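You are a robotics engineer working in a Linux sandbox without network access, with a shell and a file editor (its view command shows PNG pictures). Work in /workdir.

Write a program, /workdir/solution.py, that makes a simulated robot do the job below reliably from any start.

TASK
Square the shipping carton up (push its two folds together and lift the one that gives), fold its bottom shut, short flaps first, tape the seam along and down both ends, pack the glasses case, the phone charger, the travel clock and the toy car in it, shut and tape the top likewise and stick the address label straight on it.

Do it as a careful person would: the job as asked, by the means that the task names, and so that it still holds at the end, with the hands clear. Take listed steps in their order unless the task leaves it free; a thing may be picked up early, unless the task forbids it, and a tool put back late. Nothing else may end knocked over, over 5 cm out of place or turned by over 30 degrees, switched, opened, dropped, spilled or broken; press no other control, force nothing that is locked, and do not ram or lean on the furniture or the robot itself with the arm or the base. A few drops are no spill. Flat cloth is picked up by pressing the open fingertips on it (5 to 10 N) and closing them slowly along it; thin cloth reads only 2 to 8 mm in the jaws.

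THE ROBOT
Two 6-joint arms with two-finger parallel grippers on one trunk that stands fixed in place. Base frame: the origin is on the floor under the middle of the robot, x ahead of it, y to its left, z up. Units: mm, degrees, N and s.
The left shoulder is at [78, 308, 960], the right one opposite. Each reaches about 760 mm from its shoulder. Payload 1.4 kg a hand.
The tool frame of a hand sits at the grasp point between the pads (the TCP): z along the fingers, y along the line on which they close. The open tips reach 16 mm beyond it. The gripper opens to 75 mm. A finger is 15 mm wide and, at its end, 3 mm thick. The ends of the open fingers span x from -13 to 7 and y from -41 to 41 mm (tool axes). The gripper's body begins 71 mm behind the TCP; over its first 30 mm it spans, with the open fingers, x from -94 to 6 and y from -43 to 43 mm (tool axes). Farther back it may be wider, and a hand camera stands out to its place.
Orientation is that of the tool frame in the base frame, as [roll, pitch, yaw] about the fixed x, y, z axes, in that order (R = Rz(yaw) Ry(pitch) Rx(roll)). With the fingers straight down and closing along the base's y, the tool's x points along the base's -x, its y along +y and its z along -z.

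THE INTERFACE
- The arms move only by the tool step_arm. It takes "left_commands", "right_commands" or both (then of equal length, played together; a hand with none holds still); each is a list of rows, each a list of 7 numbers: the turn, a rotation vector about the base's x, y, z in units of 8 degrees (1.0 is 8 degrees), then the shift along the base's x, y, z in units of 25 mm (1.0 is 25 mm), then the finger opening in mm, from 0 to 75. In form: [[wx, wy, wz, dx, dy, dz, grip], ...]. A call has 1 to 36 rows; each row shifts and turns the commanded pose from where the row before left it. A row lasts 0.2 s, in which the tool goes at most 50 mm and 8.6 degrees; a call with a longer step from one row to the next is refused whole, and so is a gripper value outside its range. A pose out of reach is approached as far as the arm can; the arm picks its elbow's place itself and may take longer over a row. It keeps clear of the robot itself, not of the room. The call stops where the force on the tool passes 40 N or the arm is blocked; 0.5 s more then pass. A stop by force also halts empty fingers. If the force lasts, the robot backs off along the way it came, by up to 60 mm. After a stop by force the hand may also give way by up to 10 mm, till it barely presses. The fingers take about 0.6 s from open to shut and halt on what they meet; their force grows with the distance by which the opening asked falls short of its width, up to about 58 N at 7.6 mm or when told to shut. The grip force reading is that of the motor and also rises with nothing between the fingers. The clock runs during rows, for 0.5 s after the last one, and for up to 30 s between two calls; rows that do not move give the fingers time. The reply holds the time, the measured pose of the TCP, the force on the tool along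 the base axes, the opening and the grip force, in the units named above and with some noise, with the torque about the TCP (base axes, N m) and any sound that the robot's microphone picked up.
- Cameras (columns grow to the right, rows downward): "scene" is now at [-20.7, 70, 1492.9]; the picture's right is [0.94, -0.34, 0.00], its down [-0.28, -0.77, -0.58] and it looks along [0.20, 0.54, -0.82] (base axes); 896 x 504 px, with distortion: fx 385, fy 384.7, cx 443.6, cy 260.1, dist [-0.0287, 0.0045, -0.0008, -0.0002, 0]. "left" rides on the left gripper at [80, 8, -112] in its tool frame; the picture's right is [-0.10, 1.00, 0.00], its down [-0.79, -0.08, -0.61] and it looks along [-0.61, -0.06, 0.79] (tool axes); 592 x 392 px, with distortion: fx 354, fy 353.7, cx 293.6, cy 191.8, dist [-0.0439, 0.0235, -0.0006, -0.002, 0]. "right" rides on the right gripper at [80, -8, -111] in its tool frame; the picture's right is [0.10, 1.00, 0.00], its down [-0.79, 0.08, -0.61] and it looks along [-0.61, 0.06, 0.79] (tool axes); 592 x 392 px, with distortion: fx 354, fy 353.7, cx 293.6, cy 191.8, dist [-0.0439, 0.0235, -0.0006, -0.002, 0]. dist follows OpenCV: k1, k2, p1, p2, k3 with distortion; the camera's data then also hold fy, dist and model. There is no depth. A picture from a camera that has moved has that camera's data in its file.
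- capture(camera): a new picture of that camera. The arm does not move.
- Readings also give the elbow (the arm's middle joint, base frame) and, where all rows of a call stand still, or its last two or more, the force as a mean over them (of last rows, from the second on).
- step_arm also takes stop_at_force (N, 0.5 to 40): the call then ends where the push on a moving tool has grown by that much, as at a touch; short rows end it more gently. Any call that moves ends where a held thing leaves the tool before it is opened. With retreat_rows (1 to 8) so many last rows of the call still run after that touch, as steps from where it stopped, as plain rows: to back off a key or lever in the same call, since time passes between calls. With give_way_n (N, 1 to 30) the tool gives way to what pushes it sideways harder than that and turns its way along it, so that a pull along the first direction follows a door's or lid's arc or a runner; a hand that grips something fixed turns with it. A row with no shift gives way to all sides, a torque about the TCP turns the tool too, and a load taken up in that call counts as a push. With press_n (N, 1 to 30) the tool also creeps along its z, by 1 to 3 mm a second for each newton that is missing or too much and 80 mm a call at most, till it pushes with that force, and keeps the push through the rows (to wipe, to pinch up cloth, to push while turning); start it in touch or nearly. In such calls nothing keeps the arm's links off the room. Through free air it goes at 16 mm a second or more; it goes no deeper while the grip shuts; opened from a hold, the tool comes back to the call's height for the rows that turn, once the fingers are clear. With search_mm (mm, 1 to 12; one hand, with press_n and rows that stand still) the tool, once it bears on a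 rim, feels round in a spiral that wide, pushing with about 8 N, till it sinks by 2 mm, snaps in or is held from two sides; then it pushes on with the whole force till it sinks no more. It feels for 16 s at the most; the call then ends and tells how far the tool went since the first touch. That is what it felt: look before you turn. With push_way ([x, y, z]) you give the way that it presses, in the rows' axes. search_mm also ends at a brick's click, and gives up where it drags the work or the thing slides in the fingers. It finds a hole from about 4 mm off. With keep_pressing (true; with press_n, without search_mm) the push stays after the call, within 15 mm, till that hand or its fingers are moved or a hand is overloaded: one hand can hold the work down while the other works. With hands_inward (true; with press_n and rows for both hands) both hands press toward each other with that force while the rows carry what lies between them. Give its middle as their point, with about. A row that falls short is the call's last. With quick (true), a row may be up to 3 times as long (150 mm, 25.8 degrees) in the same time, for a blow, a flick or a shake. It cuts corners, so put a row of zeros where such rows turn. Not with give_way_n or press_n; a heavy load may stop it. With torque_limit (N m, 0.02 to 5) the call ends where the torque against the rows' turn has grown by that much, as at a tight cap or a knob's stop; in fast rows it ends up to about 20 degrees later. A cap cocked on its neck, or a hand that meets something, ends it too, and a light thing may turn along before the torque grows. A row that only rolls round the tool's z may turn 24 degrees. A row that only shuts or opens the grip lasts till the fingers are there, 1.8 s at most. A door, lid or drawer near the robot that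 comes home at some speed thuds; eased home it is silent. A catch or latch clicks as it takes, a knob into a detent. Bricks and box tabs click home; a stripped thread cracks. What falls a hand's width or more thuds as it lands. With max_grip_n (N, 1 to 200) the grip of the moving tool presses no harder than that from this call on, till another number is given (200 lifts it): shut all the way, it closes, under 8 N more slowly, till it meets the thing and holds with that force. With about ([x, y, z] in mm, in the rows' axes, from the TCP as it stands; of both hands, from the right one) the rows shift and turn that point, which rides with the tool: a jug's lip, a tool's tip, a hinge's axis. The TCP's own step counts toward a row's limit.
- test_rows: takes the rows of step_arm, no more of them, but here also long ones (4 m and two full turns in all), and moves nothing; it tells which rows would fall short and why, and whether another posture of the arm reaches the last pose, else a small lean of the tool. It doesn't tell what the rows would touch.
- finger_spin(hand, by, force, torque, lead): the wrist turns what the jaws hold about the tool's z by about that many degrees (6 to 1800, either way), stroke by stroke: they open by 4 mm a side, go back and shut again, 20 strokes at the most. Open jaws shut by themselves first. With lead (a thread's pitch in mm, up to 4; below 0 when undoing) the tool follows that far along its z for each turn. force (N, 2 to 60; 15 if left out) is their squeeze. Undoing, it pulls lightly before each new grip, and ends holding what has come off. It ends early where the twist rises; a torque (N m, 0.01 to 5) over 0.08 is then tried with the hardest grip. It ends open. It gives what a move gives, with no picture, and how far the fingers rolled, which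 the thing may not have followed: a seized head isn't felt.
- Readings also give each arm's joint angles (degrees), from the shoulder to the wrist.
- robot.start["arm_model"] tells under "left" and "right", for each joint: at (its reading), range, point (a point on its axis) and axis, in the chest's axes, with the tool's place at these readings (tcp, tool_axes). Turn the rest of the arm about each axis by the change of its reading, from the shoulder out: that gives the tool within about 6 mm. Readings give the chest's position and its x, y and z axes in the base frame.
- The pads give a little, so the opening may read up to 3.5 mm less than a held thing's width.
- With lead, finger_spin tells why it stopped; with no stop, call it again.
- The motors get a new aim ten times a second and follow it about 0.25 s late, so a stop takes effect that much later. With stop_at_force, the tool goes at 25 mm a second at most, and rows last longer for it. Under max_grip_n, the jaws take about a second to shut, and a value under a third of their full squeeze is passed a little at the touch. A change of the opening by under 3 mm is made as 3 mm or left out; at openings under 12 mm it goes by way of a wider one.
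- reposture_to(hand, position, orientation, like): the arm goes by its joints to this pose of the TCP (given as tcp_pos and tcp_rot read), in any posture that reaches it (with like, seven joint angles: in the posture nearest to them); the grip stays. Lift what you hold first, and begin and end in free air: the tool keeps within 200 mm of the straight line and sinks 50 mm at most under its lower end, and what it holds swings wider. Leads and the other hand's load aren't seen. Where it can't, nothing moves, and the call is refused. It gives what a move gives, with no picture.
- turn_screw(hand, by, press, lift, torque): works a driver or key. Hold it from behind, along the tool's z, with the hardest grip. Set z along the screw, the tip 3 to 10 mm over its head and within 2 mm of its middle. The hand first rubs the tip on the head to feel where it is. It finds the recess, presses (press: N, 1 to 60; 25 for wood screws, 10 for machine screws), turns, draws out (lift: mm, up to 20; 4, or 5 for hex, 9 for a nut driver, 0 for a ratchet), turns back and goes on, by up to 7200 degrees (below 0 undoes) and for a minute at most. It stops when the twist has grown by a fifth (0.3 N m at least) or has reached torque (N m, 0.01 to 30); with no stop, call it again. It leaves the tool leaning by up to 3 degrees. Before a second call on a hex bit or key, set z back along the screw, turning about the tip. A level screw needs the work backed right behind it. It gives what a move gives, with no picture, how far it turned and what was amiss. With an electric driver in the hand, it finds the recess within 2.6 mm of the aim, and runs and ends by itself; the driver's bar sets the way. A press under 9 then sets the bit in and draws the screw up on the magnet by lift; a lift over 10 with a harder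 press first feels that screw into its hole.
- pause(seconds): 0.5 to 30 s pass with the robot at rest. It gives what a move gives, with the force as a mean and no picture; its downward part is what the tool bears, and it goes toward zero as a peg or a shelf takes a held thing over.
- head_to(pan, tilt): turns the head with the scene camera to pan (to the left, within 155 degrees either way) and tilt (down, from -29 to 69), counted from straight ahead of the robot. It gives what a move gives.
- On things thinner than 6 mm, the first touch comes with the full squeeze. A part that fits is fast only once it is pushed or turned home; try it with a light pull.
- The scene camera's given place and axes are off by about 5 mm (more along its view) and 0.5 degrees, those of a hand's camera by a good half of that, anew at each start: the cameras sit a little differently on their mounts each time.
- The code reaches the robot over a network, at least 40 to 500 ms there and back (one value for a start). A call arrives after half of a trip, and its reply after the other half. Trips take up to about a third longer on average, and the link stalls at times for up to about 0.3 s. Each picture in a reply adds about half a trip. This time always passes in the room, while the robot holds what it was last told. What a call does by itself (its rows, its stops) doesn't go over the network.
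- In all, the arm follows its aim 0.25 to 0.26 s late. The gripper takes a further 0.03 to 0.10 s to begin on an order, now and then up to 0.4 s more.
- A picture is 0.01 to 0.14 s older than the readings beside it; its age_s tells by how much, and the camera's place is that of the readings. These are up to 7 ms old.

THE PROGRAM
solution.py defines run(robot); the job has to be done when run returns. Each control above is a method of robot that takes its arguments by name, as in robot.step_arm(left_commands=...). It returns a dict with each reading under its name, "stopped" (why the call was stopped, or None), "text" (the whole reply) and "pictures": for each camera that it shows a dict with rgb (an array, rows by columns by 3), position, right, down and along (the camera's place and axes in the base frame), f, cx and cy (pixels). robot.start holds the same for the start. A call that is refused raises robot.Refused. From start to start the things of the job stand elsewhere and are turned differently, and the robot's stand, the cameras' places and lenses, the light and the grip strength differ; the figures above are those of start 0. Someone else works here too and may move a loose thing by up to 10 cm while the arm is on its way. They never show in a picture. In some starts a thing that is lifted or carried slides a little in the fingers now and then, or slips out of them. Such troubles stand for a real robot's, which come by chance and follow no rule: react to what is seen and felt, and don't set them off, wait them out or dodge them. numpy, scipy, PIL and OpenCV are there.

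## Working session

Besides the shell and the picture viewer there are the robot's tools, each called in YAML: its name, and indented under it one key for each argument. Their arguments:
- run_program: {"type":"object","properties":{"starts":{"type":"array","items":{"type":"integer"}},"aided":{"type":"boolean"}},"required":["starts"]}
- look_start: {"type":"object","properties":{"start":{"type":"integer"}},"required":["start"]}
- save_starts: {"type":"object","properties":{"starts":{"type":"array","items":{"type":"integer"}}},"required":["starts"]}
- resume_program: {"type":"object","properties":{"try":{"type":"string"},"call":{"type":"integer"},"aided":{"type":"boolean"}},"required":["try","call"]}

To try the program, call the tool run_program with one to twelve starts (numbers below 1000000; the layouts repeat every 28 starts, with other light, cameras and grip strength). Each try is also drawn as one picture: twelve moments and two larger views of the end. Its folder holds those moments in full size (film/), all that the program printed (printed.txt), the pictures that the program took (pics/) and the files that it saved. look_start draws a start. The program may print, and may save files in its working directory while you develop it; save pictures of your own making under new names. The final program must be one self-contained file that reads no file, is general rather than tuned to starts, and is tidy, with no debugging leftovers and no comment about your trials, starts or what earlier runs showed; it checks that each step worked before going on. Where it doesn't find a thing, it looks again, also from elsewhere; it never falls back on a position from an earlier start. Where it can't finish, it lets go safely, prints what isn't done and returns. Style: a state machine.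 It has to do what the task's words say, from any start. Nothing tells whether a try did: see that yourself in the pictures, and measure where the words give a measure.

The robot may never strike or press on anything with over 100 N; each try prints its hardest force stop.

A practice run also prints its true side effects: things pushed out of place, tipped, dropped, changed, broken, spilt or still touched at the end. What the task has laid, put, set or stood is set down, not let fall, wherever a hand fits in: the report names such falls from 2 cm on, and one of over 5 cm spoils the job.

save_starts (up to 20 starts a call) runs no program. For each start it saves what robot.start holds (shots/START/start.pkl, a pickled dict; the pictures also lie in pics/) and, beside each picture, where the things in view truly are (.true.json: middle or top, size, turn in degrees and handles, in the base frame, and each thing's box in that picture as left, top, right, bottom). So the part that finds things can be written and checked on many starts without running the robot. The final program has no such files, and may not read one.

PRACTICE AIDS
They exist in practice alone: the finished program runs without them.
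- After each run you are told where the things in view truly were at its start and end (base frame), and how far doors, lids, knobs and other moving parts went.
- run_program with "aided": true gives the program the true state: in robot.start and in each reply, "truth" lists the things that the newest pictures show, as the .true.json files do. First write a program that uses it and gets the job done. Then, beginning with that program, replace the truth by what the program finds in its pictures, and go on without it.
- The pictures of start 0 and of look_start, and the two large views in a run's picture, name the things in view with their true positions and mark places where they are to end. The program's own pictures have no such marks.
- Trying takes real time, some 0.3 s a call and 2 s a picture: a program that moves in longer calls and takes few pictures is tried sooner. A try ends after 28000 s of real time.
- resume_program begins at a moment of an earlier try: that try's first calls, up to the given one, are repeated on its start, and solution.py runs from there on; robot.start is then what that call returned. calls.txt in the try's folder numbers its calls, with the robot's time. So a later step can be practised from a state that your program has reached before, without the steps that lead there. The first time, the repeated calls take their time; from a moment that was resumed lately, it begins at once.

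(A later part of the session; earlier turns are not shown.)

```bash
cd /workdir && tail -5 /tmp/m1.txt; wc src/*.py; ps aux | grep mock | head
```

```text
  NOWAY [34. 48. 49. 53. 83. 61.] -8@4 [ -5. -30.  80.  50.  90.   0.] 87@38 [ 61. -34. 123.  81. 150. -50.] [34. 48. 49. 53. 83. 61.]
  NOWAY [ 57.  21. 138.   4. 150.  90.] 12@1 [ -5. -30.  80.  50.  90.   0.] 87@38 [ 57.  21. 138.   4. 150.  90.] [ 18.  67.  52.  44.  31. -48.]
  NOWAY [ 57.  21. 138.   4. 150.  90.] 12@1 [ -5. -30.  80.  50.  90.   0.] 87@38 [ 57.  21. 138.   4. 150.  90.] [ -5. -30.  80.  50.  90.  -0.]
  NOWAY [ 76.  72.  42.  59. 162.  -7.] 19@0 [ -5. -30.  80.  50.  90.   0.] 87@38 [19. 29. 85. 52. 80. 45.] [ 76.  72.  42.  59. 162.  -7.]
24 |su >(459 204 -64) 25 6 |to 24 |fsf 13 |flf >(456 128 -35) 8 14 |t 25 25 25 16 16 20 20 |t >(454 156 -37) 21 >(449 157 -34) 24 >(459 155 -40) 25 25 16 16 14 14 25 |to >(477 172 -65) 25 25 |to 25 |p 25 >(355 86 -27) 25 21 |p 25 24 |p 25 13 |p 25 23 |fsf 15 |flf 10 |t >(477 134 -31) 14 25 16 16 20 20 |t >(481 120 -34) 6 >(476 115 -31) 25 25 16 16 20 20 |tg 25 |sl 25 20 |sl 25 sim 1093 cpu 245
   183    756   6121 src/a_maths.py
   446   2704  22448 src/b_arms.py
    84    560   4403 src/c_plan.py
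   273   1624  13244 src/d_sight.py
   302   1836  14575 src/e_things.py
   382   3128  21433 src/f_moves.py
   542   2730  27996 src/g_job.py
     3      6     51 src/z_run.py
  2215  13344 110271 total
agent    15478  0.0  0.0   7696  3200 ?        S    08:40   0:00 timeout 550 python3 dev/mock.py 24,19
agent    15624  0.0  0.0   4320  2616 ?        S    08:45   0:00 grep mock
```

```bash
cd /workdir && cat src/g_job.py
```

```text
# ---------------------------------------------------------------- the job

PATIENCE = 5                                     # setbacks in a row, after which the job is given up


class Job:
    """The state machine. Each state looks, acts, checks what came of it and returns the next state."""

    def __init__(self, robot):
        self.robot = robot
        self.body = Body(robot)
        self.eyes = Eyes(robot, self.body)
        self.things = {}                         # what is on the table, by name
        self.intended = None                     # the carton as the step under way is to leave it
        self.gun_home = None                     # where the tape gun belongs
        self.fallen = set()                      # what has slipped from a hand and lies where it fell
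        self.strips = 0                          # of tape; a seam takes two
        self.packed = []
        self.gun_back = self.labelled = self.smoothed = False
        self.setbacks = self.in_a_row = 0

    def run(self):
        state = self.next_state()
        while state and self.in_a_row < PATIENCE and self.setbacks < 5 * PATIENCE:
            state = self.go_through(state)
        if state:
            self.give_up()

    def go_through(self, state):
        try:
            state()
        except (Setback, self.robot.Refused) as setback:
            print(f'{state.__name__}: {setback}')
            self.in_a_row, self.setbacks = self.in_a_row + 1, self.setbacks + 1
            return self.recover
        if state != self.recover:
            self.in_a_row = 0
        return self.next_state()

    @property
    def least_room(self):
        """What the hands make do with; less when a step has failed before."""
        return max(0, SCANT - 3 * self.in_a_row)

    def next_state(self):
        """The first step that is not done yet."""
        if not self.things:
            return self.look_round
        carton = self.things['carton']
        due = ((self.calibrate, not self.eyes.calibrated),
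               (self.square_up, carton.lying and carton.corner < 45),
               (self.tip_over, carton.lying or (self.strips == 2 and not any(carton.lower))),
               (self.pack, self.strips == 2 and len(self.packed) < len(GOODS)),
               (self.fold_short_flaps, min(carton.upper[::2]) < 50),
               (self.fold_long_flaps, min(carton.upper[1::2]) < 33),
               (self.tape, self.strips < 4),
               (self.tidy_gun, not self.gun_back),
               (self.stick_label, not self.labelled),
               (self.smooth_label, not self.smoothed))
        return next((state for state, is_due in due if is_due), None)

    def not_done(self):
        carton = self.things.get('carton')
        steps = (('squaring the carton up', not carton or carton.corner < 45),
                 ('shutting and taping its bottom', self.strips < 2),
                 *((f'packing the {name}', name not in self.packed) for name in GOODS),
                 ('shutting and taping its top', self.strips < 4),
                 ('putting the tape gun back', self.strips and not self.gun_back),
                 ('sticking the label on', not self.smoothed))
        return [step for step, is_open in steps if is_open]

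    def obstacles(self, *spared):
        return sum((thing.bulk for name, thing in self.things.items() if name not in spared), TRUNK)

    def room(self, ways, *spared):
        return least(plan(self.body, self.obstacles('carton', *spared), ways))

    def plan(self, ways, *spared):
        chosen = plan(self.body, self.obstacles('carton', *spared), ways)
        if least(chosen) < self.least_room:
            raise Setback('the hands have no room')
        return chosen

    def gaps_round(self, carton, places):
        """At each place (x, y, yaw), how far the carton keeps from other things and its middle part from the edge."""
        table, obstacles = self.things['table'], self.obstacles('carton') + self.gun_home.bulk
        outline = np.unique((replace(carton, centre=NONE, yaw=0).blocks.balls(45) / 5).round() * 5, axis=0)
        for place in places:
            balls = carried(outline, on_table(place), rot(Z, place[2]))
            yield min(obstacles.gaps(balls).min(), inside_edge(table, 0.55 * on_table(place) + 0.45 * balls[:, :3]))

    def best_spot(self, carton, steps, *spared):
        """Where the carton leaves the hands most room for the first of some steps, and if possible for the rest."""
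        obstacles, rng = self.obstacles('carton', *spared), np.random.default_rng(self.setbacks)

        def merit(spot, gap=AMPLE):
            merits = (least(plan(self.body, obstacles, ways_at(spot), 3), 'merit') for ways_at in steps)
            first = min(next(merits), gap + 6, 20)
            later = [np.clip(one, -12, 16) for one in merits] if first > 0 else [-12] * len(steps[1:])
            return first + 0.3 * sum(later)

        def rated(places, count):
            free = ((gap, place) for gap, place in zip(self.gaps_round(carton, places), places) if gap > SCANT)
            return [(merit(carton.at(place), gap) - norm((place - carton.place) / (60, 60, 25)) - 3, place)
                    for gap, place in itertools.islice(free, count)]

        spots = rated(rng.uniform((340, -200, -140), (600, 280, 10), (3000, 3)), 45) + [(merit(carton), carton.place)]
        for spread in (40, 25, 15, 8):
            spots = sorted(spots, key=lambda spot: -spot[0])[:spread // 8]
            centres = rng.choice([place for _, place in spots], 200)
            spots += rated(rng.normal(centres, (spread, spread, spread / 3)), 14)
        return carton.at(max(spots, key=lambda spot: spot[0])[1])

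    def approach(self, **aims):
        for hand, aim in aims.items():
            self.body.arms[hand].grip = aim.grip
        self.body.travel(self.obstacles(), **aims)
        self.body.settle(*aims, tolerance=2)

    def make_sure_of(self, name, camera='scene'):
        if has_moved(self.eyes.view(camera), self.things[name]):
            raise Setback(f'the {name} has been moved')

    def put_back(self, hand):
        """Set what a hand holds down where it belongs."""
        arm = self.body.arms[hand]
        above, grasp = arm.load.way_back
        self.approach(**{hand: above.by(grip=0)})
        self.body.go(step=6, **{hand: grasp.by(grip=0)})
        self.things[arm.load.thing.name] = arm.load.thing
        self.fallen.discard(arm.load.thing.name)
        arm.let_go()
        self.body.go(step=10, **{hand: [grasp.by(grip=0)] * 3 + [grasp, above]})

    def begin(self, ways):
        """Plan a step and bring the hands to its beginning; tell the rest of their paths."""
        paths = {hand: choice.aims for hand, choice in self.plan(ways).items()}
        self.approach(**{hand: path[0] for hand, path in paths.items()})
        return {hand: path[1:] for hand, path in paths.items()}

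    def perform(self, ways, intended, lead=None):
        """Do something to the carton, and see what has become of it."""
        paths = self.begin(ways)
        self.make_sure_of('carton')
        self.intended = intended
        (lead or partial(self.body.go, step=8, turn=4))(**paths)
        return self.find_carton()

    def find_carton(self):
        """Look at the carton: where it is meant to be and where it was, ever more widely, at last from a hand."""
        guesses = [guess for guess in (self.intended, self.things['carton']) if guess]
        obstacles = self.obstacles('carton') + guesses[0].blocks
        for camera in ('scene', 'left'):
            lookouts = self.viewpoints(camera, guesses[0].frame[0], (400, 500), 45)[:1] if camera in HANDS else ()
            self.body.travel(obstacles, **self.parked() | {camera: self.body.left.posture(q) for q in lookouts})
            view, fits = self.eyes.view(camera), []
            for radius, turn, enough in ((36, 12, 0.7), (110, 42, 0.55), (200, 90, 0.5)):
                fits += [match_carton(view, guess, radius, turn) for guess in guesses]
                carton, share = max(fits, key=lambda fit: evidence(view, cardboard(view), fit[0].blocks))
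                if share > enough:
                    self.things['carton'], self.intended = carton, None
                    return carton
        raise Setback('the carton is not to be seen')

    def parked(self, *hands):
        return {hand: self.body.arms[hand].posture(PARKED) for hand in hands or HANDS}

    def look_closely(self, name, hand):
        """Look at a thing from just above it; if it is not there, look round it, and then from farther off."""
        for _ in range(4):
            thing = self.things[name]
            self.begin(peering(hand, thing.blocks.centre[0], self.things['carton']))
            view = self.eyes.view(hand)
            score, self.things[name] = search(view, thing, [thing.centre], 21, thing.yaw + np.arange(-30, 31, 6), 3)
            if score > 0.45 and not has_moved(view, self.things[name]):
                return view
            score, self.things[name] = search(view, thing, [thing.centre], 110, range(0, 360, 10), 5)
            if score < 0.5:
                self.park()
                self.things[name] = search(self.eyes.view(), thing, [thing.centre], 130, range(0, 360, 8), 4)[1]
        raise Setback(f'the {name} is not to be seen')

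    def shift_carton(self, goal):
        """Take the carton to a goal, or by one hold to a place from which that is easier."""
        carton, rng = self.things['carton'], np.random.default_rng(self.setbacks)

        def is_free(begin, end):
            gaps = list(self.gaps_round(carton, np.linspace(begin, end, 9)))
            return min(gaps) >= min(gaps[0] - 2, SCANT)

        def way_left(place):
            return norm((goal.place - place) * (1, 1, 3)) + 300 * (not is_free(place, goal.place))

        shares = rng.uniform(0, 1, (150, 1))
        places = goal.place + shares * (carton.place - goal.place + rng.normal(0, (60, 60, 10), (150, 3)))
        places = [place for place in (goal.place, *places)
                  if abs(place[2] - carton.yaw) <= 100 and is_free(carton.place, place)]
        for means, place in itertools.product((means_of_moving, towing), sorted(places, key=way_left)[::3]):
            stop = (carton if means is towing else goal).at(place)
            ways = means(carton, stop)
            if ways and self.room(ways) >= self.least_room:
                return self.perform(ways, stop)
        raise Setback('the hands cannot shift the carton')

    def make_room(self, steps, *spared):
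        """Shift the carton, if need be, to where the hands have room for the next steps; tell where it is then."""
        def room(spot):
            return self.room(steps[0](spot), *spared)

        carton = self.things['carton']
        if room(carton) < ENOUGH:
            aim = goal = self.best_spot(carton, steps, *spared)
            wanted = np.clip(room(goal) - 3, SCANT, ENOUGH - 1)
            for _ in range(5):
                if room(carton) >= wanted or carton.way_to(goal) < 3:
                    break
                carton = self.shift_carton(aim)
                # The joints' friction swallows small moves, so the next one aims past the goal.
                aim = goal.at(goal.place + np.clip(goal.place - carton.place, (-5, -5, -3), (5, 5, 3)))
        return carton

    def park(self, *hands):
        self.body.travel(self.obstacles(), **self.parked(*hands))

    def viewpoints(self, hand, target, distances, tilt):
        """Free postures in which a hand's camera looks at a point."""
        arm, rng, postures = self.body.arms[hand], np.random.default_rng(0), []
        for _ in range(500):
            R = rot(heading(rng.uniform(0, 360)), rng.uniform(0, tilt)) @ axes(-Z, heading(rng.uniform(0, 360)))
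            R = R @ axes(CLEAR_SIGHT, X).T
            postures.append(arm.joints(Aim(target, R, CAMERA_AT + CLEAR_SIGHT * rng.uniform(*distances))))
        postures = np.array(postures)
        free = self.body.clearance(self.obstacles(), **{hand: postures}).min(axis=1) > 40
        return postures[free & (joint_room(postures) > 8)]

    def look_round(self):
        """Find all things; turn the head to either side for those that do not show clearly."""
        pan, found = self.robot.start['head pan, tilt'][0], {}
        self.park()
        for aside, tilt in ((0, 52), (-25, 45), (25, 45), (0, 64)):
            self.robot.head_to(pan=pan + aside, tilt=tilt)
            for name, match in survey(self.eyes.view()).items():
                if name not in found or found[name][0] < min(match[0], CONVINCING[name]):
                    found[name] = match
            if all(score >= CONVINCING[name] for name, (score, _) in found.items()):
                break
        self.robot.head_to(pan=pan, tilt=52)
        if found['carton'][0] < CONVINCING['carton']:
            raise Setback('the flat carton is not to be seen')
        self.things = {name: thing for name, (_, thing) in found.items()}

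    def find_label(self, carton):
        """The label on the carton's top."""
        view = self.eyes.view()
        score, label = scan(view, whiteness(view), label_on(carton, 0, 0), 80, carton.yaw + np.arange(45, 136, 2), 3)
        return label if score > 0.4 else None

    def calibrate(self):
        carton, shots = self.things['carton'], [('scene', self.eyes.raw('scene'))]
        for hand in HANDS:
            postures, chosen = self.viewpoints(hand, carton.centre, (250, 370), 45), []
            for _ in range(10):
                unlike = [norm((postures - q) * (1, 1, 1, 1, 1.5, 0.6)) for q in chosen or [postures.mean(axis=0)]]
                chosen.append(postures[np.min(unlike, axis=0).argmax()])
            for q in sorted(chosen, key=lambda q: q[5]):
                self.body.travel(self.obstacles(), **{hand: self.body.arms[hand].posture(q)})
                shots.append((hand, self.eyes.raw(hand)))
            self.park(hand)
        self.make_sure_of('carton')
        self.things['carton'] = self.eyes.calibrate(shots, carton)
        view = self.eyes.view()
        for name in self.things.keys() - {'carton'}:
            thing = self.things[name]
            self.things[name] = search(view, thing, [thing.centre], 30, thing.yaw + vec(-2, 0, 2), 3)[1]
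        self.gun_home = self.things['gun']

    def square_up(self):
        ways_at = partial(squaring, table=self.things['table'], obstacles=self.obstacles('carton'))
        carton, body = self.make_room([ways_at, lambda spot: tipping(spot.opened(75))]), self.body
        (aside, lean, twist), stance = (choice.numbers for choice in self.plan(ways_at(carton)).values())
        u, v, _ = carton.R.T

        def hold_down(first_depth, depth, *attitude):
            body.reach(left=pin(carton, first_depth, aside, *attitude).by(left_level), step=8, tolerance=0.9)
            body.reach(left=pin(carton, depth, aside, *attitude).by(left_level), step=5, tolerance=0.9)
            body.go(left=body.left.aim.by(-Z * 3, push=PIN + v * 2))

        def swing(corners, force):
            body.go(step=7, right=[on_fold(carton, corner, force, *stance).by(right_level) for corner in corners])

        before, beside = pin(carton, -14, aside), on_fold(carton, 0, 0, *stance).by(u * 16)
        self.approach(left=before.by(Z * 25), right=beside.by(Z * 25))
        self.make_sure_of('carton')
        levels = body.feel(-Z, left=before.by(-Z * BOARD), right=beside.by(-Z * 2))
        left_level, right_level = levels['left'] + Z * 3.3, levels['right'] + Z
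        body.go(left=before.by(left_level + Z * 10), right=beside.by(right_level + Z * 8), step=8)
        body.reach(right=beside.by(right_level))
        if carton.corner < 5:
            hold_down(-14, 5)
            swing((0, 5, 15, 22), 4)
            swing((12, 5, 0), 1)
            body.go(right=beside.by(right_level))
            body.go(left=body.left.aim.by(Z * 5 - v * 5, push=NONE))
        hold_down(0, lean / 4 + 2, lean, twist)
        self.intended = carton.opened(78)
        swing((0, 5, 15, 35), 4)
        swing(range(45, 151, 15), 2.5)
        body.go(step=6, right=[on_fold(carton, corner, 0, *stance).by(u * (150 - corner) * 0.4)
                               for corner in range(150, 70, -15)])
        body.go(step=8, left=[body.left.aim.by(Z * 8, push=NONE), pin(carton, -10, aside, lean, twist).by(Z * 30)])
        if self.find_carton().corner < 45:
            raise Setback('the carton has fallen flat again')

    def tip_over(self):
        carton = self.make_room([tipping, lambda spot: (folding_short if spot.lying else tipping)(spot.tipped())])
        if self.perform(tipping(carton), replace(carton, corner=90).tipped()).lying == carton.lying:
            raise Setback('the carton has not turned over')

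    def fold_short_flaps(self):
        carton = self.things['carton']
        if abs(carton.corner - 90) > 3:
            carton = self.shift_carton(self.best_spot(replace(carton, corner=90), [folding_short]))
        carton = self.make_room([folding_short, lambda spot: folding_long(with_flaps(spot, short=89)), taping])
        if abs(carton.corner - 90) > 3:
            raise Setback('the carton is out of square')
        carton = self.perform(folding_short(carton), with_flaps(replace(carton, corner=90), short=89), self.body.insist)
        if min(carton.upper[::2]) < 50:
            raise Setback('a short flap still stands up')

    def fold_long_flaps(self):
        carton = self.make_room([folding_long, taping])
        carton = self.perform(folding_long(carton), with_flaps(carton, short=90, long=46), self.body.insist)
        if min(carton.upper[1::2]) < 33:
            raise Setback('a long flap still stands up')

    def handy_place(self):
        """The place nearest to the gun's own from which the left hand can fetch it."""
        home, obstacles = self.gun_home, self.obstacles('gun')
        changes = np.random.default_rng(0).normal(0, (1, 1, 0.5), (300, 3)) * np.linspace(0, 80, 300)[:, None]
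        for spot in sorted((home.at(home.place + change) for change in changes), key=home.way_to):
            (gap, edge), (own_gap, own_edge) = ((obstacles.gaps(gun.bulk.balls()).min(),
                                                 inside_edge(self.things['table'], gun.centre[None])) for gun in (spot, home))
            if gap >= min(own_gap, SCANT) and edge >= min(own_edge, 40) and self.room(fetching(spot), 'gun') >= ENOUGH:
                return spot
        raise Setback('the tape gun is out of reach')

    def slide_gun(self, goal):
        (hand, choice), = self.plan(sliding(self.things['gun'], goal), 'gun').items()
        self.approach(**{hand: choice.aims[0]})
        self.make_sure_of('gun')
        self.body.go(step=6, turn=3, **{hand: choice.aims[1:]})
        self.things['gun'] = goal
        self.look_closely('gun', 'left')

    def look_at_gun(self):
        """Where the gun lies. If someone has given it another place, it belongs there from now on."""
        believed = self.things['gun']
        self.look_closely('gun', 'left')
        if 'gun' not in self.fallen and norm(self.things['gun'].centre - believed.centre) > 40:
            self.gun_home = self.things['gun']
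        return self.things['gun']

    def take_gun(self):
        """Pick the tape gun up; tell how its handle sits in the jaws."""
        body, gun, rest = self.body, self.look_at_gun(), self.handy_place()
        if self.room(fetching(gun), 'gun') < self.least_room:
            self.slide_gun(rest)
        above, grasp = self.plan(fetching(self.things['gun']), 'gun')['left'].aims
        way_back = self.plan(fetching(rest), 'gun')['left'].aims
        self.approach(left=above)
        self.make_sure_of('gun')
        body.reach(left=grasp, step=12)
        body.set_grip(left=0)
        if not 15 < body.left.width < 30:
            raise Setback('the hand has missed the tape gun')
        seat = handle_end(self.eyes.view('left'))
        if not 2 < seat < 11:
            raise Setback('the tape gun sits badly in the hand')
        del self.things['gun']
        body.left.take_up(replace(GUN, thing=rest, way_back=way_back))
        body.go(left=above.by(grip=0), step=8)
        return seat

    def tape(self):
        carton, body = self.make_room([taping]), self.body
        seat, sway = self.take_gun(), GUN_SWAY + (0, 0, 6, -6)[self.in_a_row % 4]
        self.make_sure_of('carton')
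        self.begin(taping(carton, 0, sway))
        droop = handle_end(self.eyes.view('left')) - seat
        if not -3 < droop < 8:
            raise Setback('the tape gun has slid in the fingers')
        gun, holder = (choice.aims for choice in self.plan(taping(carton, droop, sway)).values())
        self.intended = with_flaps(carton, short=90, long=90)
        body.go(right=holder[1:5], step=6)
        body.reach(left=gun[5], step=8)
        body.go(left=gun[6:14], right=holder[6:14], step=6, turn=3)
        body.go(left=gun[14:], right=holder[14:], step=6, turn=3)
        self.park('right')
        self.put_back('left')
        self.check_tape(carton.upper)
        self.strips += 1
        if self.strips % 2:
            self.things['carton'] = self.things['carton'].end_for_end()

    def check_tape(self, flaps_before):
        """See that the tape runs along the seam, as far as it should by now, and down the near end."""
        carton, view = with_flaps(self.find_carton(), short=90, long=90), self.eyes.view()
        along, across, _ = carton.R.T
        on_top = tape_shows(view, on_seam(carton, np.arange(-100, 101 * (self.strips % 2), 10)[:, None], 0), across)
        self.things['carton'] = carton if on_top.mean() > 0.4 else replace(carton, upper=flaps_before)
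        end = on_seam(carton, -LENGTH / 2 - BOARD, np.arange(-45, -9, 5)[:, None])
        if dot(unit(end[0] - view.p), along) < 0.2:
            self.begin(peering('left', end[-1], self.things['carton'], along))
            view = self.eyes.view('left')
        if not on_top.all() or tape_shows(view, end, across).mean() < 0.8:
            raise Setback('the tape has not stuck all the way')

    def tidy_gun(self):
        if self.look_at_gun().way_to(self.gun_home) > 30:
            self.slide_gun(self.gun_home)
        if self.things['gun'].way_to(self.gun_home) > 35:
            raise Setback('the tape gun is not in its place')
        self.gun_back = True

    def pack(self):
        body = self.body
        waiting = [name for name in GOODS if name not in self.packed]
        name = waiting[0]

        def ways_at(spot, k=0):
            others = sum((self.things[other].bulk for other in waiting[k + 1:]), self.things['tray'].bulk)
            return packing(spot, self.things[waiting[k]], others, self.packed + waiting[:k])

        def check_hold():
            if abs(body.right.width - GOODS[name].width) > 9:
                raise Setback(f'the {name} is not in the hand')

        view = self.look_closely(name, 'right')
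        if name == 'charger':
            self.things[name] = max((self.things[name].moved(NONE, turn) for turn in (0, 180)), key=partial(prong_lines, view))
        carton = self.make_room([partial(ways_at, k=k) for k in range(len(waiting))], 'tray', *waiting)
        hover, pick, place, within, above = self.plan(ways_at(carton), 'tray', *waiting)['right'].aims
        self.approach(right=hover)
        self.make_sure_of(name, 'right')
        body.reach(right=[pick.by(pick.R[:, 2] * -30), pick], step=12)
        body.set_grip(GENTLE, right=0)
        check_hold()
        good = self.things.pop(name)
        body.right.take_up(Load(0.7, place.at, pick.holding(good.bulk), good, (hover, pick)))
        body.go(right=[pick.by(Z * 30, grip=0), hover.by(grip=0)], step=10)
        check_hold()
        self.approach(right=above.by(grip=0))
        self.make_sure_of('carton')
        body.go(right=within.by(grip=0), step=10)
        for shift, lack in ((0, 11), (8, 11), (-8, 11), (0, 36 if good.toppled or self.in_a_row else 16)):
            down = place.by(carton.R[:, 0] * shift, grip=0)
            body.reach(right=down.by(Z * 42), step=10, tolerance=3)
            body.go(right=down.by(push=Z * -1.5), step=6, rest=2)
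            check_hold()
            if body.right.lack() < lack:
                break
        else:
            raise Setback('the hand does not get down into the carton')
        body.right.let_go()
        self.packed.append(name)
        body.set_grip(right=body.right.width + 11)
        body.go(right=[within.by(grip=None), above.by(grip=None)], step=14)
        self.find_carton()

    def stick_label(self):
        body, label = self.body, self.things['label']
        if dot(self.things['feeder'].centre - label.centre, label.R[:, 1]) < 0:
            self.things['label'] = label = label.moved(NONE, 180)
        carton = self.make_room([partial(labelling, label=label)], 'label')
        self.look_closely('label', 'right')
        label = replace(self.things['label'], yaw=label.yaw + wrap(self.things['label'].yaw - label.yaw, 180))
        chosen = self.plan(labelling(carton, label), 'label')
        (before, hold, lifted, above, laid, away), (waiting, *_, press) = chosen['right'].aims, chosen['left'].aims
        self.approach(right=before)
        body.reach(right=hold, step=8)
        body.set_grip(right=0)
        body.right.take_up(Load(balls=hold.holding(label.blocks)))
        body.go(right=lifted, step=4)
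        self.approach(right=above)
        body.reach(right=above.by(Z * -25), step=6, tolerance=2)
        body.go(right=laid, step=5)
        body.right.load = Load()
        if not self.find_label(carton):
            raise Setback('the label is not in the hand')
        self.approach(left=waiting)
        body.go(left=[press.by(Z * 6, push=NONE), press], step=8)
        self.labelled = True
        body.go(right=[laid.by(grip=away.grip), away], step=4)
        body.go(left=waiting)

    def smooth_label(self):
        label = self.find_label(self.find_carton())
        if not label:
            raise Setback('the label is not on the carton')
        carton = self.perform(smoothing(label), None)
        label = self.find_label(carton)
        if not label or abs(wrap(label.yaw - carton.yaw, 90)) > 8:
            raise Setback('the label does not lie straight on the carton')
        self.smoothed = True

    def note_fall(self, arm):
        """What has slipped from a hand lies about under it."""
        carton, (_, grasp) = self.things['carton'], arm.load.way_back
        thing = arm.load.thing.moved((arm.here().tcp - grasp.tcp) * (1, 1, 0))
        if thing.name in GOODS and (abs((thing.centre - carton.centre) @ carton.R) < (LENGTH / 2, WIDTH / 2, 1)).all():
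            print(f'The {thing.name} has slipped into the carton.')
            self.packed.append(thing.name)
        else:
            self.things[thing.name] = thing
            self.fallen.add(thing.name)
        arm.let_go()

    def recover(self):
        """Get the hands free and clear, and see how things stand."""
        for hand, arm in self.body.arms.items():
            if arm.load.thing:
                self.body.move(rest=3, **{hand: arm.here()})
            if arm.load.thing and arm.width < 8:
                self.note_fall(arm)
            if not arm.load.thing and arm.width > arm.grip + 1:
                self.body.move(**{hand: arm.here().by(grip=min(75, arm.width + 25))})
        self.body.back_off(self.obstacles())
        for hand, arm in self.body.arms.items():
            if arm.load.thing:
                self.park(OTHER[hand])
                self.put_back(hand)
        if self.things:
            self.find_carton()

    def give_up(self):
        with suppress(Setback, self.robot.Refused):
            self.recover()
        for hand, arm in self.body.arms.items():
            if arm.load.thing:
                self.body.set_down(hand)
        self.body.back_off(self.obstacles())
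        print('Not done:', ', '.join(self.not_done()))
```

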